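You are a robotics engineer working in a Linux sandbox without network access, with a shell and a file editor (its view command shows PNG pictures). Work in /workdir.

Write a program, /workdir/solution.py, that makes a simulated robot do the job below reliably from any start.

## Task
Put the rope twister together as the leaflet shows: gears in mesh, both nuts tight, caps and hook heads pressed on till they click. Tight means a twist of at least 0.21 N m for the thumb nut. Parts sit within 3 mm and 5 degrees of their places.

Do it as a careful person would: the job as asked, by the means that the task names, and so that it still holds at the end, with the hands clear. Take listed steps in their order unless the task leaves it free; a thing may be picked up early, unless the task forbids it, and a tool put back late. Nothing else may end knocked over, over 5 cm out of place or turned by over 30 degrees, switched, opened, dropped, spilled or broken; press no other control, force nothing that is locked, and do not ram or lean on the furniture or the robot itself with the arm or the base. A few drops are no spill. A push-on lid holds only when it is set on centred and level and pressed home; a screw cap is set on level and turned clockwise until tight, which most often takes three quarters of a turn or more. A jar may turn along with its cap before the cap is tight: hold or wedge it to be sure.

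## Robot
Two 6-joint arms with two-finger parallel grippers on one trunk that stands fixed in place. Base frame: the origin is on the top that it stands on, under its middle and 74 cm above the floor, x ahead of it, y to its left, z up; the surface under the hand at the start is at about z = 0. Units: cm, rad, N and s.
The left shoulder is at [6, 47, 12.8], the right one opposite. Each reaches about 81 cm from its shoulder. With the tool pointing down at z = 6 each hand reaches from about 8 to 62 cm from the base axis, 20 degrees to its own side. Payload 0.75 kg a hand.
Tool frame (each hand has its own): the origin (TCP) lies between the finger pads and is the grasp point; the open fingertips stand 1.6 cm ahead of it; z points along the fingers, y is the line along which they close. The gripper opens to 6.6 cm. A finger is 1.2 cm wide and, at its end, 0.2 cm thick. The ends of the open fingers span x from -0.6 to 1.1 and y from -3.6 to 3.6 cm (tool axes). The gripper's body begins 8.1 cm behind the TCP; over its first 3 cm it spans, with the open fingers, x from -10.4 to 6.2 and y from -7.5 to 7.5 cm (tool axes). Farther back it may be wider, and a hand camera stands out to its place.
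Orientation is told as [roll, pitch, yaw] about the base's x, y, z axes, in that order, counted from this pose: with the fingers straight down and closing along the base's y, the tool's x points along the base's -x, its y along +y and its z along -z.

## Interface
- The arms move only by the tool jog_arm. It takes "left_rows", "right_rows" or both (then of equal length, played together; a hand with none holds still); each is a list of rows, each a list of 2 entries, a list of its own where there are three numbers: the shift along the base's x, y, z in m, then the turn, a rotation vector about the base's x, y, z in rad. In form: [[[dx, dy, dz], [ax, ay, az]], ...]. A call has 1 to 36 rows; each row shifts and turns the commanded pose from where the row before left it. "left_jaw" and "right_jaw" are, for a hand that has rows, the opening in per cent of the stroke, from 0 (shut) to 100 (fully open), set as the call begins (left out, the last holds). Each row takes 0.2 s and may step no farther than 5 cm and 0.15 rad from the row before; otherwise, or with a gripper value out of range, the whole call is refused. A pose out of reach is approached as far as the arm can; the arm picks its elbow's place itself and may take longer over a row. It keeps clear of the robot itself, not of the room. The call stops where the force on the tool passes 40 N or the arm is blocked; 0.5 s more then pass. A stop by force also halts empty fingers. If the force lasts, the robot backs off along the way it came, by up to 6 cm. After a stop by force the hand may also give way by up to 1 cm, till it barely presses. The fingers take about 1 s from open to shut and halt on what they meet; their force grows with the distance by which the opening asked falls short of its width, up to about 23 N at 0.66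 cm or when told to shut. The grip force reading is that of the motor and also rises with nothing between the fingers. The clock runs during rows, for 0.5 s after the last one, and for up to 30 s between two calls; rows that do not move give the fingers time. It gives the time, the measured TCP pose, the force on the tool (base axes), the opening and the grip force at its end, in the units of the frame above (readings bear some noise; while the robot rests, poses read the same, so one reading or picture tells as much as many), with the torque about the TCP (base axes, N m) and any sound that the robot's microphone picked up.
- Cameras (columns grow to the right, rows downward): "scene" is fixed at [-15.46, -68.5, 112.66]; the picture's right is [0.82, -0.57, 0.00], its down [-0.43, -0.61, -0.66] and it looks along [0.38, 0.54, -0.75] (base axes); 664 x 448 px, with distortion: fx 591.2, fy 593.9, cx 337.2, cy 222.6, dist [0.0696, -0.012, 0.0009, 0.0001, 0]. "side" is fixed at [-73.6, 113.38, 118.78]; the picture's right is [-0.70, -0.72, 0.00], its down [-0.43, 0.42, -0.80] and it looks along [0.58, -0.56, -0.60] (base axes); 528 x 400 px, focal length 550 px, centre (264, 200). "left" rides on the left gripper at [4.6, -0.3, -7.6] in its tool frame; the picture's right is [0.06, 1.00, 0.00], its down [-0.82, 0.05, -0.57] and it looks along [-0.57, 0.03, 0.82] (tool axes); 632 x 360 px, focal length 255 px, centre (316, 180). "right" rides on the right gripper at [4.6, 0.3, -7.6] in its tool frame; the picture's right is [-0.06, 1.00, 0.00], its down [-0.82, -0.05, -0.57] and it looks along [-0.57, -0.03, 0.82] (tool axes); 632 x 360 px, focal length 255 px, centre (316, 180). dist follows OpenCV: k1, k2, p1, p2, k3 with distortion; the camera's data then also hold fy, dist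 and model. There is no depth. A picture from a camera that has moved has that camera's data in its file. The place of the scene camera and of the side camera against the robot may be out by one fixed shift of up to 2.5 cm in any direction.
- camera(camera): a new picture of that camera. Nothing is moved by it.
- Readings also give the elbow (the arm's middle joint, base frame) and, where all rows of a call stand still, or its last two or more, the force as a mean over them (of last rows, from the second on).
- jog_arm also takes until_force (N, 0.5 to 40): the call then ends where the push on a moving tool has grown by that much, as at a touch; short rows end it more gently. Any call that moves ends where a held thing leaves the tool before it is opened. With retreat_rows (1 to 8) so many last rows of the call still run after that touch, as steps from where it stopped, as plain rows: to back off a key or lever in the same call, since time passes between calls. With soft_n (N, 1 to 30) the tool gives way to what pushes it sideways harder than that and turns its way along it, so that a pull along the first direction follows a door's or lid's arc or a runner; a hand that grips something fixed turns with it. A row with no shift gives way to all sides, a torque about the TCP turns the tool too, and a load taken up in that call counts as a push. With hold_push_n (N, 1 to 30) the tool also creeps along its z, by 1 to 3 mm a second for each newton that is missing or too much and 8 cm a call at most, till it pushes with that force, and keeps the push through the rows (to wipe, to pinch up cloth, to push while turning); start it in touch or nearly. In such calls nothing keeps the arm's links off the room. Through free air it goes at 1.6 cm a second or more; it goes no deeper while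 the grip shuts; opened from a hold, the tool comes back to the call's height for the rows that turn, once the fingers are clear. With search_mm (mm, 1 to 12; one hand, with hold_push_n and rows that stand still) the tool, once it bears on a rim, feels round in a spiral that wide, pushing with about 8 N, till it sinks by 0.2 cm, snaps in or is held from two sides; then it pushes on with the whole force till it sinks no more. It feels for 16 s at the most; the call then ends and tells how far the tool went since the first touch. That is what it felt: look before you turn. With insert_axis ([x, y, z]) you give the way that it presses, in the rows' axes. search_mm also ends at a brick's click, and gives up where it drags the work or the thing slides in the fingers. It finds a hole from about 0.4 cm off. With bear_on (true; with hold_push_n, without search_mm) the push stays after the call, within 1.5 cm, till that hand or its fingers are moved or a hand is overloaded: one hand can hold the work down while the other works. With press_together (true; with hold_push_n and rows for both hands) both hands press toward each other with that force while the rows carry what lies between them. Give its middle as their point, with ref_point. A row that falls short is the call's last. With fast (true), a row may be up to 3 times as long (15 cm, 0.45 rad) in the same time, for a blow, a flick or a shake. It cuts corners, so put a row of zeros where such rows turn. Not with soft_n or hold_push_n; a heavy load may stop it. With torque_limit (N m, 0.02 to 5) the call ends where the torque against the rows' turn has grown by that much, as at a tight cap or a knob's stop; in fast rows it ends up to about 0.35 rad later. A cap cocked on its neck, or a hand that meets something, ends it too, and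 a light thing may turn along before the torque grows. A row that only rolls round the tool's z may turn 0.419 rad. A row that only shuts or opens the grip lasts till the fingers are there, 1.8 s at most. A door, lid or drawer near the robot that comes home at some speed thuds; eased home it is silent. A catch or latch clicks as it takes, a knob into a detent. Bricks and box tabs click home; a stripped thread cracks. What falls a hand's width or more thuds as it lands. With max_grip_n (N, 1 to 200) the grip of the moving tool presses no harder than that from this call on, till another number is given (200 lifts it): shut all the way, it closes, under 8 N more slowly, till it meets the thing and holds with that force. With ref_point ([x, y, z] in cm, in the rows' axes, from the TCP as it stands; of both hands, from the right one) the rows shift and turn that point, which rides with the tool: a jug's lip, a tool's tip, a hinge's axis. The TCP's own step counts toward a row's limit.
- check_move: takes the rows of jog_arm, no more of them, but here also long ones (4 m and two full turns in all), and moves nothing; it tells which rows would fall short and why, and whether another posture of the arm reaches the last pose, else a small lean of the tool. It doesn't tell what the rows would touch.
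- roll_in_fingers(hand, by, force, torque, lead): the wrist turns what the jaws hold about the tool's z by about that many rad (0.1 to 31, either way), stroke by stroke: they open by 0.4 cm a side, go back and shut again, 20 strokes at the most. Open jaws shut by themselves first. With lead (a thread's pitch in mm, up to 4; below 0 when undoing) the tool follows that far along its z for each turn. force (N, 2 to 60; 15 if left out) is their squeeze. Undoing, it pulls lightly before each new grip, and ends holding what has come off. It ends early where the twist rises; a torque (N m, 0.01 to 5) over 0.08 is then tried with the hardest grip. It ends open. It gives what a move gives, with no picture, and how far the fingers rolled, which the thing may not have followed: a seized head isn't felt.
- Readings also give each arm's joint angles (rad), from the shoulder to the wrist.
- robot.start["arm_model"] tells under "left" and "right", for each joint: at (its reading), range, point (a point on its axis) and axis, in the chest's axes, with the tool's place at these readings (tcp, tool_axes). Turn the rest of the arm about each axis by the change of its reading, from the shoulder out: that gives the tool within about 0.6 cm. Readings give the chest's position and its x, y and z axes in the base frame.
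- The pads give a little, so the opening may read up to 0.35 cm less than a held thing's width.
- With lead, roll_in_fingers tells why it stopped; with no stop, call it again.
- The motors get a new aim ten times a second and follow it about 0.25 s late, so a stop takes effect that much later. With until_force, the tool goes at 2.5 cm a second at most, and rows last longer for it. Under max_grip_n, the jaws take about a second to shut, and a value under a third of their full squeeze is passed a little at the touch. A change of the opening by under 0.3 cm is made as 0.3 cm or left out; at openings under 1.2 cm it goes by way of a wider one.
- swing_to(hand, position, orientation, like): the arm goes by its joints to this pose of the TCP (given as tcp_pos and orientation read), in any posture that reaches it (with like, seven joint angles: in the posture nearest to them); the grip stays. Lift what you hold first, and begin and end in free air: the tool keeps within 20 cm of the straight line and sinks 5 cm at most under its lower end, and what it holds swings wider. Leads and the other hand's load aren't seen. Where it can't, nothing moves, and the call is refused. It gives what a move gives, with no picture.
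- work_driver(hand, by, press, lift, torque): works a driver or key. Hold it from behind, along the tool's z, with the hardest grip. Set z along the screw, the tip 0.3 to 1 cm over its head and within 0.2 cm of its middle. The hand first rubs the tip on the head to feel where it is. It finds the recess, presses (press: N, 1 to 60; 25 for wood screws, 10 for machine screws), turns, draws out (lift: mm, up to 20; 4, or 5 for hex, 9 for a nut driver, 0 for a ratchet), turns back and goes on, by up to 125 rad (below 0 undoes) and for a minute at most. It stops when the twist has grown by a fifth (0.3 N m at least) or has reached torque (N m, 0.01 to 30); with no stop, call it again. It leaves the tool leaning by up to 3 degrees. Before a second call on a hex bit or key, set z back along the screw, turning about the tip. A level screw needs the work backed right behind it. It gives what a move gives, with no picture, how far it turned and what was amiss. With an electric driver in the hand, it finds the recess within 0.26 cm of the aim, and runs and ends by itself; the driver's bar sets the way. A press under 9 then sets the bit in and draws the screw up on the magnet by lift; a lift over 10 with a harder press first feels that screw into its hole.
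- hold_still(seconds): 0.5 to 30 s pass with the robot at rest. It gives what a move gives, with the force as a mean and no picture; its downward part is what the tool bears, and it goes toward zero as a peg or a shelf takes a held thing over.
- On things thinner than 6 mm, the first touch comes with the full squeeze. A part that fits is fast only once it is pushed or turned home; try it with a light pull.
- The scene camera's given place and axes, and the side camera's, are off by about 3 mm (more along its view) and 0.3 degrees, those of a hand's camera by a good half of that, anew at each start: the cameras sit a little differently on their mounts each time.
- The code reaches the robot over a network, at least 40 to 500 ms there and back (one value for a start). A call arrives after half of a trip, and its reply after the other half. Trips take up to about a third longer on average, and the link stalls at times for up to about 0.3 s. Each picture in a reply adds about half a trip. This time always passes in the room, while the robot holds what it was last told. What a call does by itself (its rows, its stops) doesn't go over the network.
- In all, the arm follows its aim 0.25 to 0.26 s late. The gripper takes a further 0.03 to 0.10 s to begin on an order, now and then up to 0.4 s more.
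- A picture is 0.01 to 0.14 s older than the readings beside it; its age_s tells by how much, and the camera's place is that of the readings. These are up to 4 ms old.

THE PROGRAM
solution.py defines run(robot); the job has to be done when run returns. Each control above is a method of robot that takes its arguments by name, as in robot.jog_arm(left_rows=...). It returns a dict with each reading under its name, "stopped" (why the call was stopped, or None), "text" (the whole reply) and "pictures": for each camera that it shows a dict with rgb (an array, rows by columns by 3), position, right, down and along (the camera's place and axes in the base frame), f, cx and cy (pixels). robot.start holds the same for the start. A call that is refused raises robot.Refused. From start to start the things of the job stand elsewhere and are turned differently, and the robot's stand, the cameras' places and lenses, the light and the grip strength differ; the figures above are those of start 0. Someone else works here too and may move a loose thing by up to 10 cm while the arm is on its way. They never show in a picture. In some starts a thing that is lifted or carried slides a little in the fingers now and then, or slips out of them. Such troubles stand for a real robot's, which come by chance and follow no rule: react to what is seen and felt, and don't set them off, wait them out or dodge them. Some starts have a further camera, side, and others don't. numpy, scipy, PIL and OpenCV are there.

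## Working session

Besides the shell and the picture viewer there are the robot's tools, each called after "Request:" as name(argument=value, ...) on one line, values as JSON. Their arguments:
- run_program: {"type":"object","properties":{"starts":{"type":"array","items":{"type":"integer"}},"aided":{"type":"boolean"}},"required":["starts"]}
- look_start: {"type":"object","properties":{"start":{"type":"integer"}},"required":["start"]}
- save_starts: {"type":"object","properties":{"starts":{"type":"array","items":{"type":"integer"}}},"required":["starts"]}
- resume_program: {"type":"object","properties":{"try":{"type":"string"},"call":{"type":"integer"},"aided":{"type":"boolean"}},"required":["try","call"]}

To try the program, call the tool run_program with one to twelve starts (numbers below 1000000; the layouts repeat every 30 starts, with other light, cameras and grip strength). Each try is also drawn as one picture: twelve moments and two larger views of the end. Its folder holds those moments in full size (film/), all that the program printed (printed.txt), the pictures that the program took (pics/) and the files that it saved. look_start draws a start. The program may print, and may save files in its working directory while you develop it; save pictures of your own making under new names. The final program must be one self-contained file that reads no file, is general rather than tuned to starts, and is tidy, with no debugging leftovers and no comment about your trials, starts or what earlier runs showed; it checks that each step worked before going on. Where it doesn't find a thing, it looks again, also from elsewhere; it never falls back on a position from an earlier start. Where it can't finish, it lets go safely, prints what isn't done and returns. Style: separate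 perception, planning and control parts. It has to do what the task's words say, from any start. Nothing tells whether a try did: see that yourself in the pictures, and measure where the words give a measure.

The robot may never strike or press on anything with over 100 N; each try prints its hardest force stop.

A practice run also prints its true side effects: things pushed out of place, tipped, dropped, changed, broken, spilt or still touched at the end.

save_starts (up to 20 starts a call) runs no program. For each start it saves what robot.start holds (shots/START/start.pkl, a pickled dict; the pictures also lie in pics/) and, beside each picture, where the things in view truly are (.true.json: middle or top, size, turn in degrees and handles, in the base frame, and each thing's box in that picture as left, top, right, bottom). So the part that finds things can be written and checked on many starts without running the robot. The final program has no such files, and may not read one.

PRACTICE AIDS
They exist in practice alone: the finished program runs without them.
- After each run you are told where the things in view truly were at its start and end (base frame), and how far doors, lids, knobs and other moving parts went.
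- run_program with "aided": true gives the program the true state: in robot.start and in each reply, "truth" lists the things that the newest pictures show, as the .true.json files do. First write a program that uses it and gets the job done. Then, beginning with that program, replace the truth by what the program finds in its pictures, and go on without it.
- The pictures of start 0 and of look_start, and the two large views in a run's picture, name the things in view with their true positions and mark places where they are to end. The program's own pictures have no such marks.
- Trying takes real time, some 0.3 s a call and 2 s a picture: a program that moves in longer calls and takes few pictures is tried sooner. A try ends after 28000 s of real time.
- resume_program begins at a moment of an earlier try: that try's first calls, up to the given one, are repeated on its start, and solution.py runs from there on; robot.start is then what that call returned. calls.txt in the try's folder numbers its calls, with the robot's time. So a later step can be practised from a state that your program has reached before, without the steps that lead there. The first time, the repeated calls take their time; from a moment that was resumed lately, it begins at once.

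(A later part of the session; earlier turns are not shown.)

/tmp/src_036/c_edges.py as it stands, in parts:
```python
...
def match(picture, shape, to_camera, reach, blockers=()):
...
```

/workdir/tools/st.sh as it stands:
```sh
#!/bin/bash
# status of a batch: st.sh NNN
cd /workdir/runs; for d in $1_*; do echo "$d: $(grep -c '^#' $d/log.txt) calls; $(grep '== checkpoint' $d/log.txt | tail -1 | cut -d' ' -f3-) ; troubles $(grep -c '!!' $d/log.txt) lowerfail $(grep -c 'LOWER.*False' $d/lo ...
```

Request:
run_program(starts=[120,121,122,125,133,134,135,136,137,142,146,148], aided=true)

```text
start 120: the program ran to its end; ended at 1270 s after 761 calls; force stops 0; side effects: none; picture: runs/036_start120/film.png
truly, at the start (base frame, cm): centre gear middle [43.3, 28.7, 1.7], turned -22.0 degrees; crank gear middle [15.3, -5.4, 3.2], turned 108.0 degrees; horseshoe plate middle [41.5, 44.6, 0.5], turned 70.0 degrees; small gear middle [14.5, 14.4, 2.0], turned -165.0 degrees; small gear middle [50.2, -22.9, 2.0], turned 91.0 degrees; small gear middle [47.1, -14.8, 2.0], turned -169.0 degrees; plate spacer middle [14.9, 22.3, 0.7], turned 126.0 degrees; plate spacer middle [22.6, 12.3, 0.7], turned -148.0 degrees; hook head middle [27.5, 36.1, 2.1], turned 37.0 degrees; hook head middle [28.6, -4.0, 2.1], turned 110.0 degrees; hook head middle [25.3, 30.3, 2.1], turned -17.0 degrees; thumb nut middle [21.5, 6.9, 0.9], turned -101.0 degrees; axle cap middle [16.9, -16.6, 0.8], turned 61.0 degrees; thumb nut middle [39.8, -10.7, 0.9], turned 122.0 degrees; axle cap middle [42.1, -18.8, 0.8], turned -101.0 degrees; rope twister leaflet middle [61.5, 10.7, 13.3], turned -90.0 degrees
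truly, at the end (base frame, cm): centre gear middle [34.5, 14.7, 3.5], turned -35.0 degrees; crank gear middle [34.6, 7.6, 5.0], turned -72.0 degrees; horseshoe plate middle [34.5, 15.7, 3.6], turned -91.0 degrees; small gear middle [39.0, 12.1, 3.8], turned -127.0 degrees; small gear middle [30.0, 12.2, 3.8], turned 154.0 degrees; small gear middle [34.5, 19.9, 3.8], turned -151.0 degrees; plate spacer middle [38.9, 17.3, 2.4], turned 66.0 degrees; plate spacer middle [30.0, 17.3, 2.4], turned -118.0 degrees; hook head middle [39.0, 12.1, 6.6], turned 10.0 degrees; hook head middle [30.0, 12.2, 6.6], turned -68.0 degrees; hook head middle [34.5, 20.0, 6.6], turned -113.0 degrees; thumb nut middle [39.0, 17.4, 5.0], turned 65.0 degrees; axle cap middle [34.5, 14.7, 6.1], turned 91.0 degrees; thumb nut middle [30.0, 17.4, 5.0], turned -53.0 degrees; axle cap middle [34.5, 7.9, 6.1], turned -57.0 degrees; guide bridge middle [31.5, -30.8, 1.1], turned -90.0 degrees

start 121: the program ran to its end; ended at 1195 s after 723 calls; force stops 0; side effects: none; picture: runs/036_start121/film.png
truly, at the start (base frame, cm): centre gear middle [9.1, 31.9, 1.7], turned 10.0 degrees; crank gear middle [19.0, 0.1, 3.2], turned -120.0 degrees; horseshoe plate middle [42.1, 45.4, 0.5], turned -106.0 degrees; small gear middle [43.9, 0.2, 2.0], turned 75.0 degrees; small gear middle [31.5, -12.1, 2.0], turned -67.0 degrees; small gear middle [33.8, 3.3, 2.0], turned -42.0 degrees; plate spacer middle [22.2, 21.2, 0.7], turned -10.0 degrees; plate spacer middle [18.9, 34.9, 0.7], turned 23.0 degrees; hook head middle [48.4, 9.5, 2.1], turned -65.0 degrees; hook head middle [46.6, 30.5, 2.1], turned 14.0 degrees; hook head middle [14.8, 20.0, 2.1], turned 106.0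 degrees; thumb nut middle [17.1, 13.3, 0.9], turned -42.0 degrees; axle cap middle [22.1, 15.3, 0.8], turned 1.0 degrees; thumb nut middle [29.3, -4.6, 0.9], turned -51.0 degrees; axle cap middle [45.5, 25.4, 0.8], turned 40.0 degrees; dowel blank middle [47.0, -47.7, 2.8], turned -90.0 degrees
truly, at the end (base frame, cm): centre gear middle [34.5, 19.7, 3.5], turned 46.0 degrees; crank gear middle [34.4, 12.6, 5.0], turned -96.0 degrees; horseshoe plate middle [34.4, 20.7, 3.6], turned -90.0 degrees; small gear middle [30.0, 17.1, 3.8], turned 56.0 degrees; small gear middle [34.5, 24.9, 3.8], turned -10.0 degrees; small gear middle [39.0, 17.1, 3.8], turned 44.0 degrees; plate spacer middle [30.0, 22.4, 2.4], turned 19.0 degrees; plate spacer middle [39.0, 22.3, 2.4], turned 98.0 degrees; hook head middle [30.0, 17.1, 6.6], turned 79.0 degrees; hook head middle [34.5, 24.9, 6.6], turned 33.0 degrees; hook head middle [39.0, 17.2, 6.6], turned 147.0 degrees; thumb nut middle [39.0, 22.4, 5.0], turned 106.0 degrees; axle cap middle [34.5, 19.7, 6.1], turned 15.0 degrees; thumb nut middle [30.0, 22.4, 5.0], turned 91.0 degrees; axle cap middle [34.5, 12.9, 6.1], turned -79.0 degrees; guide bridge middle [31.5, -25.8, 1.1], turned -90.0 degrees

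start 122: the program ran to its end; ended at 1476 s after 845 calls; force stops 0; side effects: none; picture: runs/036_start122/film.png
truly, at the start (base frame, cm): centre gear middle [33.9, 30.4, 1.7], turned -162.0 degrees; crank gear middle [25.2, -8.1, 3.2], turned 63.0 degrees; horseshoe plate middle [22.3, 44.8, 0.5], turned 170.0 degrees; small gear middle [39.6, -19.6, 2.0], turned 120.0 degrees; small gear middle [26.2, -17.9, 2.0], turned 79.0 degrees; small gear middle [18.7, 18.4, 2.0], turned -93.0 degrees; plate spacer middle [46.6, 15.4, 0.7], turned 2.0 degrees; plate spacer middle [22.8, 32.6, 0.7], turned -170.0 degrees; hook head middle [47.7, 33.8, 2.1], turned -161.0 degrees; hook head middle [44.8, -5.5, 2.1], turned -146.0 degrees; hook head middle [23.7, 23.2, 2.1], turned 96.0 degrees; thumb nut middle [15.8, 0.7, 0.9], turned 97.0 degrees; axle cap middle [24.7, -0.3, 0.8], turned 138.0 degrees; thumb nut middle [46.8, -15.2, 0.9], turned 23.0 degrees; axle cap middle [34.7, -6.1, 0.8], turned -8.0 degrees; rope twister leaflet middle [61.7, 12.8, 13.3], turned -90.0 degrees
truly, at the end (base frame, cm): centre gear middle [34.5, 14.7, 3.5], turned -179.0 degrees; crank gear middle [34.3, 7.6, 5.0], turned -114.0 degrees; horseshoe plate middle [34.4, 15.7, 3.6], turned -90.0 degrees; small gear middle [30.0, 12.2, 3.8], turned 157.0 degrees; small gear middle [34.5, 20.0, 3.8], turned 138.0 degrees; small gear middle [39.0, 12.1, 3.8], turned -81.0 degrees; plate spacer middle [30.0, 17.4, 2.4], turned 63.0 degrees; plate spacer middle [39.0, 17.4, 2.4], turned 86.0 degrees; hook head middle [34.5, 20.0, 6.6], turned -80.0 degrees; hook head middle [29.9, 12.3, 6.6], turned -1.0 degrees; hook head middle [39.0, 12.1, 6.6],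 turned -58.0 degrees; thumb nut middle [39.0, 17.3, 5.0], turned -111.0 degrees; axle cap middle [34.5, 14.7, 6.1], turned 154.0 degrees; thumb nut middle [30.0, 17.4, 5.0], turned -153.0 degrees; axle cap middle [34.5, 8.0, 6.1], turned -34.0 degrees; guide bridge middle [31.5, -30.8, 1.1], turned -90.0 degrees

start 125: the program ran to its end; ended at 1525 s after 785 calls; force stops 0; side effects: none; picture: runs/036_start125/film.png
truly, at the start (base frame, cm): centre gear middle [23.3, 31.3, 1.7], turned 105.0 degrees; crank gear middle [18.8, -11.7, 3.2], turned 154.0 degrees; horseshoe plate middle [43.5, 33.7, 0.5], turned -90.0 degrees; small gear middle [51.2, -19.8, 2.0], turned -13.0 degrees; small gear middle [16.1, 2.3, 2.0], turned -95.0 degrees; small gear middle [39.4, -14.4, 2.0], turned -130.0 degrees; plate spacer middle [27.5, 43.8, 0.7], turned -35.0 degrees; plate spacer middle [15.5, 27.9, 0.7], turned -78.0 degrees; hook head middle [32.9, 41.9, 2.1], turned 6.0 degrees; hook head middle [47.7, 7.9, 2.1], turned -106.0 degrees; hook head middle [45.1, 22.0, 2.1], turned -26.0 degrees; thumb nut middle [20.4, 17.3, 0.9], turned 175.0 degrees; axle cap middle [28.5, 39.6, 0.8], turned 98.0 degrees; thumb nut middle [38.1, -4.1, 0.9], turned -118.0 degrees; axle cap middle [10.7, 0.8, 0.8], turned 164.0 degrees; dowel blank middle [47.0, -52.7, 2.8], turned -90.0 degrees
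truly, at the end (base frame, cm): centre gear middle [34.5, 14.7, 3.5], turned 84.0 degrees; crank gear middle [34.6, 7.6, 5.0], turned -72.0 degrees; horseshoe plate middle [34.5, 15.7, 3.6], turned -90.0 degrees; small gear middle [30.0, 12.1, 3.8], turned -29.0 degrees; small gear middle [39.0, 12.2, 3.8], turned -79.0 degrees; small gear middle [34.5, 20.0, 3.8], turned -56.0 degrees; plate spacer middle [30.0, 17.3, 2.4], turned -36.0 degrees; plate spacer middle [39.0, 17.4, 2.4], turned 177.0 degrees; hook head middle [39.0, 12.2, 6.6], turned -36.0 degrees; hook head middle [30.0, 12.2, 6.6], turned 99.0 degrees; hook head middle [34.5, 20.0, 6.6], turned -14.0 degrees; thumb nut middle [39.0, 17.3, 5.0], turned -47.0 degrees; axle cap middle [34.5, 14.7, 6.1], turned 38.0 degrees; thumb nut middle [30.0, 17.4, 5.0], turned 58.0 degrees; axle cap middle [34.5, 7.9, 6.1], turned 88.0 degrees; guide bridge middle [31.5, -30.8, 1.1], turned -90.0 degrees

start 133: the program ran to its end; ended at 1487 s after 826 calls; force stops 0; side effects: none; picture: runs/036_start133/film.png
truly, at the start (base frame, cm): centre gear middle [19.5, 27.6, 1.7], turned 6.0 degrees; crank gear middle [24.0, -6.0, 3.2], turned -6.0 degrees; horseshoe plate middle [41.7, 33.8, 0.5], turned -88.0 degrees; small gear middle [36.7, -17.2, 2.0], turned 44.0 degrees; small gear middle [44.9, -0.2, 2.0], turned 18.0 degrees; small gear middle [35.8, -4.9, 2.0], turned -139.0 degrees; plate spacer middle [45.5, 5.3, 0.7], turned 98.0 degrees; plate spacer middle [21.1, 15.6, 0.7], turned 167.0 degrees; hook head middle [26.6, 43.0, 2.1], turned -57.0 degrees; hook head middle [9.3, 32.4, 2.1], turned -151.0 degrees; hook head middle [30.0, 31.2, 2.1], turned 92.0 degrees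; thumb nut middle [20.4, -14.5, 0.9], turned 1.0 degrees; axle cap middle [15.8, 1.6, 0.8], turned 82.0 degrees; thumb nut middle [44.4, -15.8, 0.9], turned 38.0 degrees; axle cap middle [14.3, 20.8, 0.8], turned 5.0 degrees; dowel blank middle [47.0, -52.7, 2.8], turned -90.0 degrees
truly, at the end (base frame, cm): centre gear middle [34.5, 14.8, 3.5], turned -28.0 degrees; crank gear middle [34.6, 7.6, 5.0], turned -79.0 degrees; horseshoe plate middle [34.4, 15.7, 3.6], turned -90.0 degrees; small gear middle [34.5, 19.9, 3.8], turned 114.0 degrees; small gear middle [30.0, 12.1, 3.8], turned 50.0 degrees; small gear middle [39.0, 12.1, 3.8], turned -107.0 degrees; plate spacer middle [29.9, 17.4, 2.4], turned -112.0 degrees; plate spacer middle [38.9, 17.4, 2.4], turned 76.0 degrees; hook head middle [29.9, 12.2, 6.6], turned -135.0 degrees; hook head middle [34.5, 19.9, 6.6], turned -136.0 degrees; hook head middle [39.0, 12.1, 6.6], turned 112.0 degrees; thumb nut middle [39.0, 17.4, 5.0], turned 104.0 degrees; axle cap middle [34.5, 14.8, 6.1], turned 97.0 degrees; thumb nut middle [30.0, 17.4, 5.0], turned -118.0 degrees; axle cap middle [34.5, 8.0, 6.1], turned -26.0 degrees; guide bridge middle [31.5, -30.8, 1.1], turned -90.0 degrees

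start 134: the program ran to its end; ended at 1811 s after 952 calls; force stops 0; side effects: none; picture: runs/036_start134/film.png
truly, at the start (base frame, cm): centre gear middle [20.6, 36.2, 1.7], turned 116.0 degrees; crank gear middle [10.8, -2.9, 3.2], turned 67.0 degrees; horseshoe plate middle [42.8, 46.3, 0.5], turned -78.0 degrees; small gear middle [16.6, 20.0, 2.0], turned 38.0 degrees; small gear middle [41.7, -8.4, 2.0], turned 49.0 degrees; small gear middle [27.9, -14.5, 2.0], turned 49.0 degrees; plate spacer middle [29.2, 33.1, 0.7], turned -29.0 degrees; plate spacer middle [18.2, 44.9, 0.7], turned 116.0 degrees; hook head middle [39.9, -1.8, 2.1], turned 29.0 degrees; hook head middle [32.9, 2.4, 2.1], turned 13.0 degrees; hook head middle [37.8, 3.0, 2.1], turned 106.0 degrees; thumb nut middle [51.3, -14.0, 0.9], turned 129.0 degrees; axle cap middle [45.7, 4.5, 0.8], turned -177.0 degrees; thumb nut middle [33.3, -5.1, 0.9], turned 31.0 degrees; axle cap middle [24.5, -0.7, 0.8], turned 143.0 degrees; dowel blank middle [47.0, -47.7, 2.8], turned -90.0 degrees
truly, at the end (base frame, cm): centre gear middle [34.5, 19.8, 3.5], turned 159.0 degrees; crank gear middle [34.6, 12.6, 5.0], turned -67.0 degrees; horseshoe plate middle [34.4, 20.7, 3.6], turned -90.0 degrees; small gear middle [39.0, 17.1, 3.8], turned 64.0 degrees; small gear middle [30.0, 17.1, 3.8], turned 75.0 degrees; small gear middle [34.5, 25.0, 3.8], turned 91.0 degrees; plate spacer middle [39.0, 22.3, 2.4], turned 31.0 degrees; plate spacer middle [30.0, 22.3, 2.4], turned 117.0 degrees; hook head middle [29.9, 17.2, 6.6], turned 55.0 degrees; hook head middle [39.0, 17.1, 6.6], turned -91.0 degrees; hook head middle [34.4, 25.0, 6.6], turned 44.0 degrees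; thumb nut middle [30.0, 22.4, 5.0], turned -119.0 degrees; axle cap middle [34.5, 13.0, 6.1], turned 49.0 degrees; thumb nut middle [39.0, 22.4, 5.0], turned 101.0 degrees; axle cap middle [34.5, 19.8, 6.1], turned 37.0 degrees; guide bridge middle [31.5, -25.8, 1.1], turned -90.0 degrees

start 135: the program ran to its end; ended at 1331 s after 788 calls; force stops 0; side effects: none; picture: runs/036_start135/film.png
truly, at the start (base frame, cm): centre gear middle [34.3, 27.9, 1.7], turned -5.0 degrees; crank gear middle [11.1, 9.6, 3.2], turned 123.0 degrees; horseshoe plate middle [43.5, 42.8, 0.5], turned -26.0 degrees; small gear middle [44.5, 6.2, 2.0], turned 89.0 degrees; small gear middle [41.7, -21.2, 2.0], turned 159.0 degrees; small gear middle [26.1, -4.7, 2.0], turned 58.0 degrees; plate spacer middle [24.5, 27.7, 0.7], turned -45.0 degrees; plate spacer middle [23.3, 32.7, 0.7], turned -170.0 degrees; hook head middle [44.5, 0.6, 2.1], turned 116.0 degrees; hook head middle [19.1, 6.4, 2.1], turned -9.0 degrees; hook head middle [56.3, -20.4, 2.1], turned -143.0 degrees; thumb nut middle [19.0, -9.0, 0.9], turned -44.0 degrees; axle cap middle [44.7, 15.0, 0.8], turned 81.0 degrees; thumb nut middle [30.1, -14.1, 0.9], turned -28.0 degrees; axle cap middle [39.3, -11.6, 0.8], turned -152.0 degrees; dowel blank middle [47.0, -52.7, 2.8], turned -90.0 degrees
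truly, at the end (base frame, cm): centre gear middle [34.5, 14.8, 3.5], turned 26.0 degrees; crank gear middle [34.6, 7.6, 5.0], turned -73.0 degrees; horseshoe plate middle [34.5, 15.7, 3.6], turned -90.0 degrees; small gear middle [34.5, 19.9, 3.8], turned -148.0 degrees; small gear middle [30.0, 12.1, 3.8], turned -161.0 degrees; small gear middle [39.0, 12.1, 3.8], turned -131.0 degrees; plate spacer middle [30.0, 17.4, 2.4], turned -30.0 degrees; plate spacer middle [39.0, 17.4, 2.4], turned 85.0 degrees; hook head middle [34.5, 19.9, 6.6], turned 101.0 degrees; hook head middle [39.0, 12.2, 6.6], turned 22.0 degrees; hook head middle [30.0, 12.1, 6.6], turned -34.0 degrees; thumb nut middle [39.0, 17.3, 5.0], turned 104.0 degrees; axle cap middle [34.5, 14.8, 6.1], turned -99.0 degrees; thumb nut middle [30.0, 17.3, 5.0], turned 112.0 degrees; axle cap middle [34.5, 8.0, 6.1], turned -107.0 degrees; guide bridge middle [31.5, -30.8, 1.1], turned -90.0 degrees

start 136: the program ran to its end; ended at 1322 s after 773 calls; force stops 0; side effects: none; picture: runs/036_start136/film.png
truly, at the start (base frame, cm): centre gear middle [15.0, 29.5, 1.7], turned -161.0 degrees; crank gear middle [26.4, -0.4, 3.2], turned -64.0 degrees; horseshoe plate middle [38.6, 39.7, 0.5], turned 136.0 degrees; small gear middle [19.9, 10.0, 2.0], turned -51.0 degrees; small gear middle [63.1, -7.2, 2.0], turned 56.0 degrees; small gear middle [35.8, -3.9, 2.0], turned -102.0 degrees; plate spacer middle [23.0, 33.7, 0.7], turned 101.0 degrees; plate spacer middle [25.9, 46.0, 0.7], turned -2.0 degrees; hook head middle [38.5, 1.8, 2.1], turned -166.0 degrees; hook head middle [46.5, 25.1, 2.1], turned -44.0 degrees; hook head middle [43.0, -9.8, 2.1], turned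 -139.0 degrees; thumb nut middle [19.3, 18.5, 0.9], turned 156.0 degrees; axle cap middle [47.0, 2.2, 0.8], turned -165.0 degrees; thumb nut middle [28.9, -11.0, 0.9], turned 179.0 degrees; axle cap middle [45.0, -2.5, 0.8], turned -137.0 degrees; dowel blank middle [47.0, -47.7, 2.8], turned -90.0 degrees
truly, at the end (base frame, cm): centre gear middle [34.5, 19.8, 3.5], turned 173.0 degrees; crank gear middle [34.5, 12.6, 5.0], turned -80.0 degrees; horseshoe plate middle [34.6, 20.7, 3.6], turned -90.0 degrees; small gear middle [39.0, 17.1, 3.8], turned -16.0 degrees; small gear middle [30.0, 17.1, 3.8], turned 89.0 degrees; small gear middle [34.5, 24.9, 3.8], turned -68.0 degrees; plate spacer middle [39.0, 22.4, 2.4], turned -4.0 degrees; plate spacer middle [30.0, 22.4, 2.4], turned -32.0 degrees; hook head middle [34.5, 24.9, 6.6], turned -45.0 degrees; hook head middle [39.1, 17.2, 6.6], turned 158.0 degrees; hook head middle [30.0, 17.2, 6.6], turned -146.0 degrees; thumb nut middle [39.0, 22.3, 5.0], turned -36.0 degrees; axle cap middle [34.5, 13.0, 6.1], turned 165.0 degrees; thumb nut middle [30.0, 22.3, 5.0], turned -2.0 degrees; axle cap middle [34.5, 19.8, 6.1], turned -47.0 degrees; guide bridge middle [31.5, -25.8, 1.1], turned -90.0 degrees

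start 137: the program ran to its end; ended at 1499 s after 752 calls; force stops 0; side effects: none; picture: runs/036_start137/film.png
truly, at the start (base frame, cm): centre gear middle [12.2, 14.9, 1.7], turned -2.0 degrees; crank gear middle [21.2, -8.0, 3.2], turned 46.0 degrees; horseshoe plate middle [41.5, 45.6, 0.5], turned -97.0 degrees; small gear middle [19.2, 6.5, 2.0], turned 81.0 degrees; small gear middle [46.8, -18.9, 2.0], turned -48.0 degrees; small gear middle [41.2, -3.6, 2.0], turned -63.0 degrees; plate spacer middle [21.7, 37.5, 0.7], turned -48.0 degrees; plate spacer middle [22.4, 22.1, 0.7], turned 101.0 degrees; hook head middle [14.7, 37.3, 2.1], turned -29.0 degrees; hook head middle [46.6, 6.8, 2.1], turned -166.0 degrees; hook head middle [35.1, -11.8, 2.1], turned -71.0 degrees; thumb nut middle [13.0, 4.0, 0.9], turned -65.0 degrees; axle cap middle [9.9, -8.3, 0.8], turned -63.0 degrees; thumb nut middle [34.1, -22.7, 0.9], turned -139.0 degrees; axle cap middle [47.5, 12.8, 0.8], turned -126.0 degrees; dowel blank middle [47.0, -52.7, 2.8], turned -90.0 degrees
truly, at the end (base frame, cm): centre gear middle [34.5, 14.8, 3.5], turned 76.0 degrees; crank gear middle [34.4, 7.6, 5.0], turned -108.0 degrees; horseshoe plate middle [34.4, 15.6, 3.6], turned -90.0 degrees; small gear middle [39.0, 12.1, 3.8], turned 117.0 degrees; small gear middle [30.0, 12.1, 3.8], turned -7.0 degrees; small gear middle [34.5, 19.9, 3.8], turned 7.0 degrees; plate spacer middle [30.0, 17.3, 2.4], turned 131.0 degrees; hook head middle [30.0, 12.1, 6.6], turned 0.0 degrees; hook head middle [39.0, 12.1, 6.6], turned -90.0 degrees; hook head middle [34.5, 19.9, 6.6], turned 0.0 degrees; thumb nut middle [39.0, 17.3, 5.0], turned 132.0 degrees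; axle cap middle [34.5, 7.9, 6.1], turned -152.0 degrees; thumb nut middle [30.0, 17.4, 5.0], turned -52.0 degrees; axle cap middle [34.5, 14.8, 6.1], turned 37.0 degrees; guide bridge middle [31.5, -30.8, 1.1], turned -90.0 degrees; grooved backer middle [44.5, -31.0, 1.5], turned -90.0 degrees

start 142: the program ran to its end; ended at 1384 s after 786 calls; force stops 0; side effects: none; picture: runs/036_start142/film.png
truly, at the start (base frame, cm): centre gear middle [17.2, 28.3, 1.7], turned -124.0 degrees; crank gear middle [12.3, 6.0, 3.2], turned -51.0 degrees; horseshoe plate middle [42.0, 38.7, 0.5], turned -148.0 degrees; small gear middle [34.6, -3.8, 2.0], turned -87.0 degrees; small gear middle [40.7, -11.0, 2.0], turned -97.0 degrees; small gear middle [47.4, 0.3, 2.0], turned -145.0 degrees; plate spacer middle [23.7, 13.3, 0.7], turned -3.0 degrees; plate spacer middle [28.8, 32.0, 0.7], turned 4.0 degrees; hook head middle [30.0, 44.7, 2.1], turned 1.0 degrees; hook head middle [19.5, -7.6, 2.1], turned -49.0 degrees; hook head middle [24.3, 1.9, 2.1], turned -134.0 degrees; thumb nut middle [24.8, -21.8, 0.9], turned -65.0 degrees; axle cap middle [47.3, -12.2, 0.8], turned 148.0 degrees; thumb nut middle [36.8, -21.2, 0.9], turned -153.0 degrees; axle cap middle [42.8, -19.1, 0.8], turned -113.0 degrees; rope twister leaflet middle [61.7, 12.8, 13.3], turned -90.0 degrees
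truly, at the end (base frame, cm): centre gear middle [34.5, 14.7, 3.5], turned -65.0 degrees; crank gear middle [34.5, 7.6, 5.0], turned -84.0 degrees; horseshoe plate middle [34.4, 15.7, 3.6], turned -90.0 degrees; small gear middle [39.0, 12.1, 3.8], turned -22.0 degrees; small gear middle [34.5, 20.0, 3.8], turned -33.0 degrees; small gear middle [30.0, 12.2, 3.8], turned -142.0 degrees; plate spacer middle [30.0, 17.4, 2.4], turned -19.0 degrees; hook head middle [38.9, 12.1, 6.6], turned -79.0 degrees; hook head middle [29.9, 12.2, 6.6], turned 67.0 degrees; hook head middle [34.4, 20.0, 6.6], turned -136.0 degrees; thumb nut middle [39.0, 17.3, 5.0], turned 65.0 degrees; axle cap middle [34.5, 7.9, 6.1], turned -152.0 degrees; thumb nut middle [30.0, 17.3, 5.0], turned -26.0 degrees; axle cap middle [34.5, 14.7, 6.1], turned -21.0 degrees; guide bridge middle [31.5, -30.8, 1.1], turned -90.0 degrees; grooved backer middle [44.5, -31.0, 1.5], turned -90.0 degrees

start 146: the program ran to its end; ended at 1520 s after 750 calls; force stops 0; side effects: none; picture: runs/036_start146/film.png
truly, at the start (base frame, cm): centre gear middle [10.7, 22.3, 1.7], turned -116.0 degrees; crank gear middle [22.6, -7.0, 3.2], turned 96.0 degrees; horseshoe plate middle [47.4, 44.6, 0.5], turned -91.0 degrees; small gear middle [24.7, 12.5, 2.0], turned -158.0 degrees; small gear middle [48.1, -12.9, 2.0], turned -144.0 degrees; small gear middle [17.0, 6.8, 2.0], turned 5.0 degrees; plate spacer middle [16.5, 36.8, 0.7], turned -33.0 degrees; plate spacer middle [35.8, 28.0, 0.7], turned -123.0 degrees; hook head middle [26.0, 31.9, 2.1], turned 15.0 degrees; hook head middle [45.6, 5.4, 2.1], turned -51.0 degrees; hook head middle [33.9, 38.8, 2.1], turned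 -158.0 degrees; thumb nut middle [30.5, -20.0, 0.9], turned 169.0 degrees; axle cap middle [39.1, -4.7, 0.8], turned 156.0 degrees; thumb nut middle [38.3, -14.5, 0.9], turned -26.0 degrees; axle cap middle [34.1, 1.2, 0.8], turned -3.0 degrees; dowel blank middle [47.0, -52.7, 2.8], turned -90.0 degrees
truly, at the end (base frame, cm): centre gear middle [34.5, 14.7, 3.5], turned -135.0 degrees; crank gear middle [34.6, 7.6, 5.0], turned -73.0 degrees; horseshoe plate middle [34.5, 15.7, 3.6], turned -91.0 degrees; small gear middle [34.5, 19.9, 3.8], turned 168.0 degrees; small gear middle [30.0, 12.1, 3.8], turned -122.0 degrees; small gear middle [39.0, 12.1, 3.8], turned 49.0 degrees; plate spacer middle [30.0, 17.3, 2.4], turned -19.0 degrees; plate spacer middle [39.0, 17.3, 2.4], turned -63.0 degrees; hook head middle [34.5, 20.0, 6.6], turned -2.0 degrees; hook head middle [29.9, 12.2, 6.6], turned 78.0 degrees; hook head middle [39.0, 12.2, 6.6], turned -159.0 degrees; thumb nut middle [39.0, 17.4, 5.0], turned -12.0 degrees; axle cap middle [34.5, 14.7, 6.1], turned -157.0 degrees; thumb nut middle [30.0, 17.4, 5.0], turned 91.0 degrees; axle cap middle [34.5, 7.9, 6.1], turned 25.0 degrees; guide bridge middle [31.5, -30.8, 1.1], turned -90.0 degrees

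start 148: the program ran to its end; ended at 1628 s after 835 calls; force stops 0; side effects: none; picture: runs/036_start148/film.png
truly, at the start (base frame, cm): centre gear middle [18.1, 10.1, 1.7], turned -48.0 degrees; crank gear middle [26.9, -20.0, 3.2], turned -2.0 degrees; horseshoe plate middle [38.1, 46.5, 0.5], turned -117.0 degrees; small gear middle [36.6, -17.9, 2.0], turned -161.0 degrees; small gear middle [29.0, -3.5, 2.0], turned -149.0 degrees; small gear middle [20.3, -3.8, 2.0], turned 93.0 degrees; plate spacer middle [28.6, 28.8, 0.7], turned 167.0 degrees; plate spacer middle [44.1, 27.7, 0.7], turned 178.0 degrees; hook head middle [46.8, 16.1, 2.1], turned -96.0 degrees; hook head middle [15.6, 19.3, 2.1], turned -177.0 degrees; hook head middle [44.1, 35.3, 2.1], turned 104.0 degrees; thumb nut middle [38.3, -10.1, 0.9], turned 75.0 degrees; axle cap middle [47.4, -22.2, 0.8], turned 14.0 degrees; thumb nut middle [43.6, -3.5, 0.9], turned 157.0 degrees; axle cap middle [29.8, -11.2, 0.8], turned -145.0 degrees; rope twister leaflet middle [60.2, 12.6, 13.3], turned -91.0 degrees
truly, at the end (base frame, cm): centre gear middle [34.5, 14.8, 3.5], turned 77.0 degrees; crank gear middle [34.4, 7.6, 5.0], turned -106.0 degrees; horseshoe plate middle [34.5, 15.7, 3.6], turned -90.0 degrees; small gear middle [30.0, 12.1, 3.8], turned -140.0 degrees; small gear middle [34.5, 19.9, 3.8], turned 8.0 degrees; small gear middle [39.0, 12.1, 3.8], turned 105.0 degrees; hook head middle [30.0, 12.1, 6.6], turned 112.0 degrees; hook head middle [39.0, 12.1, 6.6], turned -68.0 degrees; hook head middle [34.5, 19.9, 6.6], turned 55.0 degrees; thumb nut middle [39.0, 17.4, 5.0], turned -110.0 degrees; axle cap middle [34.5, 8.0, 6.1],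 turned -150.0 degrees; thumb nut middle [30.0, 17.4, 5.0], turned -120.0 degrees; axle cap middle [34.5, 14.8, 6.1], turned 155.0 degrees; guide bridge middle [31.5, -30.7, 1.1], turned -90.0 degrees; grooved backer middle [44.5, -31.0, 1.5], turned -90.0 degrees; dowel blank middle [47.0, -52.7, 2.8], turned -90.0 degrees
```

```bash
cd /workdir; bash tools/st.sh 036; grep -E '!!|route |SEARCHED|CONFIRM|EXAMINE|  find|LOWER.*False|stop' runs/036_*/log.txt | cut -c6-200 | head -70; grep -h 'INSPECT spacer' runs/036_start1{37,42,48}/log.txt
```

```text
036_start120: 528 calls; 756 filled 15 hook head real 1481 cpu 109 ; troubles 0 lowerfail 0 stocks 1 
036_start121: 504 calls; 718 filled 15 hook head real 1453 cpu 107 ; troubles 0 lowerfail 1 stocks 1 
036_start122: 576 calls; 840 filled 15 hook head real 1673 cpu 139 ; troubles 1 lowerfail 0 stocks 2 
036_start125: 541 calls; 780 filled 15 hook head real 1697 cpu 115 ; troubles 0 lowerfail 1 stocks 1 
036_start133: 563 calls; 821 filled 15 hook head real 1738 cpu 146 ; troubles 1 lowerfail 0 stocks 2 
036_start134: 639 calls; 947 filled 15 hook head real 2019 cpu 308 ; troubles 2 lowerfail 0 stocks 3 
036_start135: 546 calls; 783 filled 15 hook head real 1533 cpu 108 ; troubles 0 lowerfail 0 stocks 1 
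036_start136: 536 calls; 768 filled 15 hook head real 1520 cpu 110 ; troubles 0 lowerfail 0 stocks 1 
036_start137: 521 calls; 747 filled 15 hook head real 1647 cpu 110 ; troubles 0 lowerfail 0 stocks 1 
036_start142: 543 calls; 781 filled 15 hook head real 1600 cpu 112 ; troubles 0 lowerfail 0 stocks 1 
036_start146: 516 calls; 745 filled 15 hook head real 1637 cpu 109 ; troubles 0 lowerfail 0 stocks 1 
036_start148: 570 calls; 830 filled 15 hook head real 1880 cpu 281 ; troubles 1 lowerfail 0 stocks 2 
036_start120/log.txt:# 407 t704 jog_ l 27 [-0.01 -0.    0.  ] {'torque_limit': 0.12} -> [38.86, 17.35, 6.49] F [-1.9, 1.4, -2.0] op 2.73 stopped in row 3 (left hand): the torque grew by the amoun
036_start120/log.txt:# 420 t722 jog_ l 27 [-0.01 -0.    0.  ] {'torque_limit': 0.12} -> [38.86, 17.25, 6.29] F [-1.5, 2.8, -3.6] op 2.78 stopped in row 2 (left hand): the torque grew by the amoun
036_start120/log.txt:# 536 t939 jog_ l 27 [-0.01 -0.    0.  ] {'torque_limit': 0.12} -> [29.81, 17.26, 6.6] F [-0.1, 0.5, -2.1] op 2.73 stopped in row 3 (left hand): the torque grew by the amount
036_start120/log.txt:# 549 t957 jog_ l 27 [-0.01 -0.    0.  ] {'torque_limit': 0.12} -> [29.79, 17.26, 6.52] F [1.1, -3.3, -1.4] op 2.74 stopped in row 2 (left hand): the torque grew by the amoun
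036_start121/log.txt:# 416 t690 jog_ l 27 [-0.01 -0.   -0.  ] {'torque_limit': 0.12} -> [39.15, 22.48, 6.12] F [0.8, 0.6, -0.6] op 2.75 stopped in row 3 (left hand): the torque grew by the amount
036_start121/log.txt:# 428 t706 jog_ l 27 [-0.01 -0.   -0.  ] {'torque_limit': 0.12} -> [39.12, 22.42, 6.26] F [0.8, -0.7, 0.4] op 2.75 stopped in row 3 (left hand): the torque grew by the amount
036_start121/log.txt:# 520 t902 jog_ l 27 [-0.01 -0.   -0.  ] {'torque_limit': 0.12} -> [30.18, 22.21, 6.32] F [1.5, -2.0, 0.6] op 2.82 stopped in row 7 (left hand): the torque grew by the amount
036_start121/log.txt:# 543 t932 jog_ l 27 [-0.01 -0.   -0.  ] {'torque_limit': 0.12} -> [30.24, 22.34, 6.16] F [1.4, -1.2, 1.3] op 2.75 stopped in row 3 (left hand): the torque grew by the amount
036_start121/log.txt:LOWER hook head False h 0.48 (2.2 -2.5 10.3|-10 -8 -1)
036_start122/log.txt:# 422 t731 jog_ l 27 [-0.   -0.01  0.  ] {'torque_limit': 0.12} -> [38.84, 17.36, 6.53] F [-2.0, 0.3, -2.0] op 2.76 stopped in row 3 (left hand): the torque grew by the amoun
036_start122/log.txt:# 435 t750 jog_ l 27 [-0.   -0.01  0.  ] {'torque_limit': 0.12} -> [38.84, 17.27, 6.23] F [-0.6, 0.8, -1.6] op 2.75 stopped in row 3 (left hand): the torque grew by the amoun
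036_start122/log.txt:!! TROUBLE a part is not where it should be
036_start122/log.txt:CONFIRM thumb nut [42.3 -8.1]
036_start122/log.txt:  find thumb nut 13.1 0.64 [42.23 -8.24 0.00] yaw 28 tilt 0.0 TRUE [41.5, -9.1, 0.9] yaw 27.0 tilt 0
036_start122/log.txt:SEARCHED missing [] strays [] outdated False
036_start122/log.txt:# 619 t1140 jog_ l 26 [-0.01 -0.01  0.  ] {'torque_limit': 0.12} -> [29.77, 17.39, 6.46] F [0.6, -0.3, -0.1] op 2.81 stopped in row 3 (left hand): the torque grew by the amou
036_start122/log.txt:# 631 t1157 jog_ l 29 [-0.   -0.01  0.  ] {'torque_limit': 0.12} -> [29.73, 17.28, 6.42] F [1.3, -0.6, -3.0] op 2.75 stopped in row 3 (left hand): the torque grew by the amou
036_start125/log.txt:LOWER small gear False h 0.90 (0.9 -0.9 9.0|-10 -5 1)
036_start125/log.txt:# 462 t914 jog_ l 27 [-0.   -0.01  0.  ] {'torque_limit': 0.12} -> [38.88, 17.42, 6.61] F [1.1, -0.1, 0.4] op 2.75 stopped in row 3 (left hand): the torque grew by the amount
036_start125/log.txt:# 475 t935 jog_ l 27 [-0.01 -0.01  0.  ] {'torque_limit': 0.12} -> [38.84, 17.53, 6.17] F [1.4, -1.3, -3.2] op 2.75 stopped in row 3 (left hand): the torque grew by the amoun
036_start125/log.txt:# 588 t1179 jog_ l 27 [-0.01 -0.01  0.  ] {'torque_limit': 0.12} -> [29.82, 17.64, 6.19] F [-1.8, 2.1, -2.2] op 2.79 stopped in row 3 (left hand): the torque grew by the amou
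036_start125/log.txt:# 599 t1196 jog_ l 27 [-0.01 -0.01  0.  ] {'torque_limit': 0.12} -> [29.78, 17.65, 6.37] F [0.7, 0.4, -0.8] op 2.75 stopped in row 3 (left hand): the torque grew by the amoun
036_start133/log.txt:!! TROUBLE a part is not where it should be
036_start133/log.txt:CONFIRM small gear [18.3 10.2]
036_start133/log.txt:  find small gear 22.2 0.72 [18.27 10.26 0.00] yaw 9 tilt 0.0 TRUE [17.6, 10.1, 2.0] yaw -126.0 tilt 0
036_start133/log.txt:SEARCHED missing [] strays [] outdated False
036_start133/log.txt:# 514 t968 jog_ l 27 [-0.01 -0.    0.  ] {'torque_limit': 0.12} -> [39.13, 17.86, 6.33] F [-2.5, 2.5, -2.9] op 2.72 stopped in row 3 (left hand): the torque grew by the amoun
036_start133/log.txt:# 529 t989 jog_ l 27 [-0.01 -0.    0.  ] {'torque_limit': 0.12} -> [39.12, 17.83, 6.26] F [3.2, -2.8, -4.5] op 2.75 stopped in row 3 (left hand): the torque grew by the amoun
036_start133/log.txt:# 640 t1218 jog_ l 27 [-0.01 -0.    0.  ] {'torque_limit': 0.12} -> [30.22, 18.01, 6.35] F [2.2, -2.8, 2.8] op 2.74 stopped in row 3 (left hand): the torque grew by the amoun
036_start133/log.txt:# 652 t1235 jog_ l 27 [-0.01 -0.    0.  ] {'torque_limit': 0.12} -> [30.17, 17.96, 6.22] F [0.3, -1.3, 3.2] op 2.74 stopped in row 2 (left hand): the torque grew by the amoun
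036_start134/log.txt:# 252 t418 jog_ l 5 [-0.   -0.47  6.39]  -> [15.73, 1.54, 7.39] F [1.2, -2.5, 2.0] op 0.0 stopped in row 5 (left hand): the held thing left the tool; the commanded pose is no
036_start134/log.txt:!! TROUBLE the left arm was stopped as it rose
036_start134/log.txt:CONFIRM crank gear [15.3  2.4]
036_start134/log.txt:  find crank gear 17.8 0.48 [15.39 2.25 0.00] yaw -0 tilt 0.0 TRUE [15.9, 2.2, 3.2] yaw -1.0 tilt 0
036_start134/log.txt:SEARCHED missing [] strays [] outdated False
036_start134/log.txt:!! TROUBLE a part is not where it should be
036_start134/log.txt:CONFIRM thumb nut [28.5  2.1]
036_start134/log.txt:  find thumb nut 12.2 0.60 [28.46 2.07 0.00] yaw 33 tilt 0.0 TRUE [28.5, 1.9, 0.9] yaw 32.0 tilt 0
036_start134/log.txt:SEARCHED missing [] strays [] outdated False
036_start134/log.txt:# 596 t1185 jog_ l 26 [-0.   -0.01  0.  ] {'torque_limit': 0.12} -> [38.88, 22.12, 6.46] F [-0.1, -1.1, -1.1] op 2.76 stopped in row 3 (left hand): the torque grew by the amo
036_start134/log.txt:# 609 t1204 jog_ l 29 [-0. -0.  0.] {'torque_limit': 0.12} -> [38.76, 22.34, 6.38] F [-0.8, 0.5, 0.8] op 2.79 stopped in row 3 (left hand): the torque grew by the amount aske
036_start134/log.txt:# 719 t1440 jog_ l 27 [-0. -0.  0.] {'torque_limit': 0.12} -> [29.83, 22.19, 6.17] F [2.2, -2.4, 3.5] op 2.81 stopped in row 4 (left hand): the torque grew by the amount aske
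036_start134/log.txt:# 742 t1470 jog_ l 27 [-0. -0.  0.] {'torque_limit': 0.12} -> [29.81, 22.2, 6.19] F [3.4, -1.6, 4.3] op 2.76 stopped in row 3 (left hand): the torque grew by the amount asked
036_start135/log.txt:# 405 t713 jog_ l 27 [-0.01  0.    0.  ] {'torque_limit': 0.12} -> [39.11, 17.43, 6.31] F [0.9, -1.3, 0.8] op 2.73 stopped in row 3 (left hand): the torque grew by the amount
036_start135/log.txt:# 418 t731 jog_ l 27 [-0.01  0.    0.  ] {'torque_limit': 0.12} -> [39.13, 17.47, 6.25] F [3.1, -2.7, 0.0] op 2.73 stopped in row 2 (left hand): the torque grew by the amount
036_start135/log.txt:# 528 t947 jog_ l 27 [-0.01  0.    0.  ] {'torque_limit': 0.12} -> [30.15, 17.47, 6.11] F [-0.4, 1.4, -3.4] op 2.76 stopped in row 4 (left hand): the torque grew by the amoun
036_start135/log.txt:# 542 t966 jog_ l 27 [-0.01  0.   -0.  ] {'torque_limit': 0.12} -> [30.14, 17.38, 6.18] F [1.2, 0.6, -1.7] op 2.81 stopped in row 2 (left hand): the torque grew by the amount
036_start136/log.txt:# 399 t692 jog_ l 28 [ 0.   -0.01 -0.  ] {'torque_limit': 0.12} -> [39.09, 21.7, 6.24] F [-3.8, 4.0, -6.2] op 2.77 stopped in row 28 (left hand): the torque grew by the amoun
036_start136/log.txt:# 412 t713 jog_ l 27 [ 0.   -0.01 -0.  ] {'torque_limit': 0.12} -> [39.06, 21.8, 6.22] F [0.6, 0.1, -2.9] op 2.77 stopped in row 3 (left hand): the torque grew by the amount 
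036_start136/log.txt:# 523 t943 jog_ l 27 [-0.   -0.01 -0.  ] {'torque_limit': 0.12} -> [30.11, 21.79, 6.11] F [0.2, 0.4, 0.8] op 2.81 stopped in row 5 (left hand): the torque grew by the amount 
036_start136/log.txt:# 543 t970 jog_ l 27 [-0.   -0.01 -0.  ] {'torque_limit': 0.12} -> [30.14, 21.9, 6.12] F [1.9, -0.9, 4.1] op 2.77 stopped in row 3 (left hand): the torque grew by the amount 
036_start137/log.txt:# 399 t817 jog_ l 27 [-0. -0. -0.] {'torque_limit': 0.12} -> [39.17, 17.56, 6.26] F [2.2, -1.6, 0.8] op 2.74 stopped in row 3 (left hand): the torque grew by the amount asked
036_start137/log.txt:# 413 t840 jog_ l 27 [-0. -0. -0.] {'torque_limit': 0.12} -> [39.14, 17.49, 6.01] F [1.9, -1.6, 1.4] op 2.74 stopped in row 3 (left hand): the torque grew by the amount asked
036_start137/log.txt:# 522 t1091 jog_ l 27 [-0. -0. -0.] {'torque_limit': 0.12} -> [30.23, 17.67, 6.11] F [-1.3, 1.1, -1.6] op 2.77 stopped in row 3 (left hand): the torque grew by the amount ask
036_start137/log.txt:# 534 t1110 jog_ l 27 [-0. -0. -0.] {'torque_limit': 0.12} -> [30.23, 17.63, 5.94] F [-1.4, 0.2, 1.4] op 2.74 stopped in row 2 (left hand): the torque grew by the amount aske
036_start142/log.txt:# 439 t785 jog_ l 27 [-0.01  0.    0.  ] {'torque_limit': 0.12} -> [38.95, 17.28, 6.15] F [1.7, -0.7, 0.8] op 2.74 stopped in row 3 (left hand): the torque grew by the amount
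036_start142/log.txt:# 451 t804 jog_ l 27 [-0.01  0.    0.  ] {'torque_limit': 0.12} -> [38.94, 17.27, 6.09] F [-2.0, 1.5, -3.9] op 2.75 stopped in row 2 (left hand): the torque grew by the amoun
036_start142/log.txt:# 565 t1041 jog_ l 27 [-0.01  0.   -0.  ] {'torque_limit': 0.12} -> [29.88, 17.16, 6.11] F [0.4, -1.4, -2.4] op 2.74 stopped in row 4 (left hand): the torque grew by the amou
036_start142/log.txt:# 577 t1060 jog_ l 27 [-0.01  0.    0.  ] {'torque_limit': 0.12} -> [29.89, 17.18, 6.13] F [-0.9, 0.7, 0.0] op 2.74 stopped in row 2 (left hand): the torque grew by the amoun
036_start146/log.txt:# 420 t862 jog_ l 27 [-0.01 -0.    0.  ] {'torque_limit': 0.12} -> [38.98, 18.17, 6.34] F [-2.3, 1.1, 0.6] op 2.78 stopped in row 3 (left hand): the torque grew by the amount
036_start146/log.txt:# 433 t885 jog_ l 27 [-0.01 -0.    0.  ] {'torque_limit': 0.12} -> [39.02, 18.18, 6.2] F [-0.2, -0.2, 0.5] op 2.75 stopped in row 3 (left hand): the torque grew by the amount
036_start146/log.txt:# 546 t1145 jog_ l 27 [-0.01 -0.    0.  ] {'torque_limit': 0.12} -> [30.06, 18.11, 6.16] F [3.1, -1.3, 2.3] op 2.78 stopped in row 3 (left hand): the torque grew by the amoun
036_start146/log.txt:# 558 t1166 jog_ l 27 [-0.01 -0.    0.  ] {'torque_limit': 0.12} -> [30.03, 18.06, 6.22] F [3.1, -4.3, 2.9] op 2.75 stopped in row 3 (left hand): the torque grew by the amoun
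036_start148/log.txt:!! TROUBLE a part is not where it should be
036_start148/log.txt:CONFIRM crank gear [20.1 -6.4]
036_start148/log.txt:  find crank gear 26.2 0.66 [20.07 -6.46 0.00] yaw 56 tilt 0.0 TRUE [20.0, -6.6, 3.2] yaw 56.0 tilt 0
036_start148/log.txt:SEARCHED missing [] strays [] outdated False
036_start148/log.txt:# 490 t1012 jog_ l 27 [-0.01 -0.01  0.  ] {'torque_limit': 0.12} -> [38.81, 17.36, 6.52] F [-0.8, 0.5, -0.3] op 2.75 stopped in row 3 (left hand): the torque grew by the amou
036_start148/log.txt:# 503 t1031 jog_ l 27 [-0.01 -0.01  0.  ] {'torque_limit': 0.12} -> [38.79, 17.29, 6.43] F [-3.1, 2.7, -1.1] op 2.73 stopped in row 2 (left hand): the torque grew by the amou
036_start148/log.txt:# 614 t1263 jog_ l 27 [-0.01 -0.    0.  ] {'torque_limit': 0.12} -> [29.75, 17.29, 6.47] F [-1.8, 2.2, -2.6] op 2.76 stopped in row 3 (left hand): the torque grew by the amou
INSPECT spacer h -0.06 tilt 1.0 0.80 TRUE [38.9, 17.4, 2.5] yaw 12.0 tilt 0
INSPECT spacer h 0.21 tilt 0.1 0.78 TRUE [30.0, 17.3, 2.5] yaw 131.0 tilt 0
INSPECT spacer h -0.10 tilt 0.7 0.95 TRUE [38.9, 17.3, 2.5] yaw 79.0 tilt 0
INSPECT spacer h 0.02 tilt 0.2 0.97 TRUE [30.0, 17.4, 2.5] yaw -19.0 tilt 0
INSPECT spacer h -0.12 tilt 0.3 0.91 TRUE [39.0, 17.4, 2.5] yaw 63.0 tilt 0
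INSPECT spacer h -0.14 tilt 0.3 0.90 TRUE [30.0, 17.4, 2.5] yaw -168.0 tilt 0
```

```bash
cd /workdir && cat > tools/nuts.py <<'E'
import glob,re,sys,numpy as np
for f in sorted(glob.glob('/workdir/runs/%s_*/log.txt'%sys.argv[1])):
    out=[];free=[];back=[];seq=[];last=''
    for l in open(f):
        if l.startswith('#'): last=l
        m=re.match(r'  roll J6 (\S+) twist (\S+) op (\S+) lag (\S+)',l)
        if m:
            tw=float(m[2])
            if 'torque_limit' in last: seq=[]; free+= [tw]*('stopped' not in last)
            elif 'jaw' in last: back.append(tw)
            else: seq.append(tw)
        if l.startswith('TIGHTEN'):
            s=np.array(seq); out.append('%s%.2f/%d'%('' if 'True' in l else 'X',max((s[1:]+s[:-1])/2) if len(s)>1 else s.max(),len(s)))
    print(f.split('/')[-2][4:],'free %.2f±%.2f back %.2f'%(np.mean(free),np.std(free),np.mean(back)),*out)
E
python3 tools/nuts.py 036; grep -n -A22 "^# 407 " runs/036_start120/log.txt | grep roll | head -12
```

```text
start120 free 0.02±0.03 back 0.01 0.34/3 0.39/8 0.38/3 0.34/3
start121 free 0.04±0.03 back 0.02 0.35/2 0.43/3 0.34/13 0.35/3
start122 free 0.01±0.03 back 0.00 0.39/3 0.38/4 0.38/2 0.39/4
start125 free -0.01±0.03 back -0.00 0.37/3 0.39/4 0.35/2 0.42/3
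start133 free 0.01±0.04 back 0.02 0.40/5 0.34/4 0.33/2 0.35/7
start134 free 0.02±0.02 back -0.00 0.36/3 0.38/3 0.39/14 0.38/2
start135 free 0.04±0.03 back 0.02 0.34/3 0.34/3 0.39/4 0.34/10
start136 free 0.05±0.03 back 0.02 0.36/3 0.34/3 0.33/10 0.43/3
start137 free 0.05±0.03 back 0.01 0.40/4 0.39/3 0.39/2 0.35/4
start142 free 0.03±0.03 back 0.01 0.34/2 0.33/5 0.34/2 0.36/3
start146 free 0.01±0.03 back 0.00 0.39/3 0.41/3 0.41/2 0.40/4
start148 free 0.01±0.02 back 0.00 0.40/3 0.35/5 0.38/2 0.35/5
616-  roll J6 2.16 twist -0.21 op 2.73 lag 0
618-  roll J6 2.16 twist 0.27 op 2.73 lag -35
620-  roll J6 2.12 twist 0.31 op 2.73 lag -39
622-  roll J6 2.09 twist 0.38 op 2.73 lag -49
630-  roll J6 2.41 twist 0.03 op 4.52 lag -8
```

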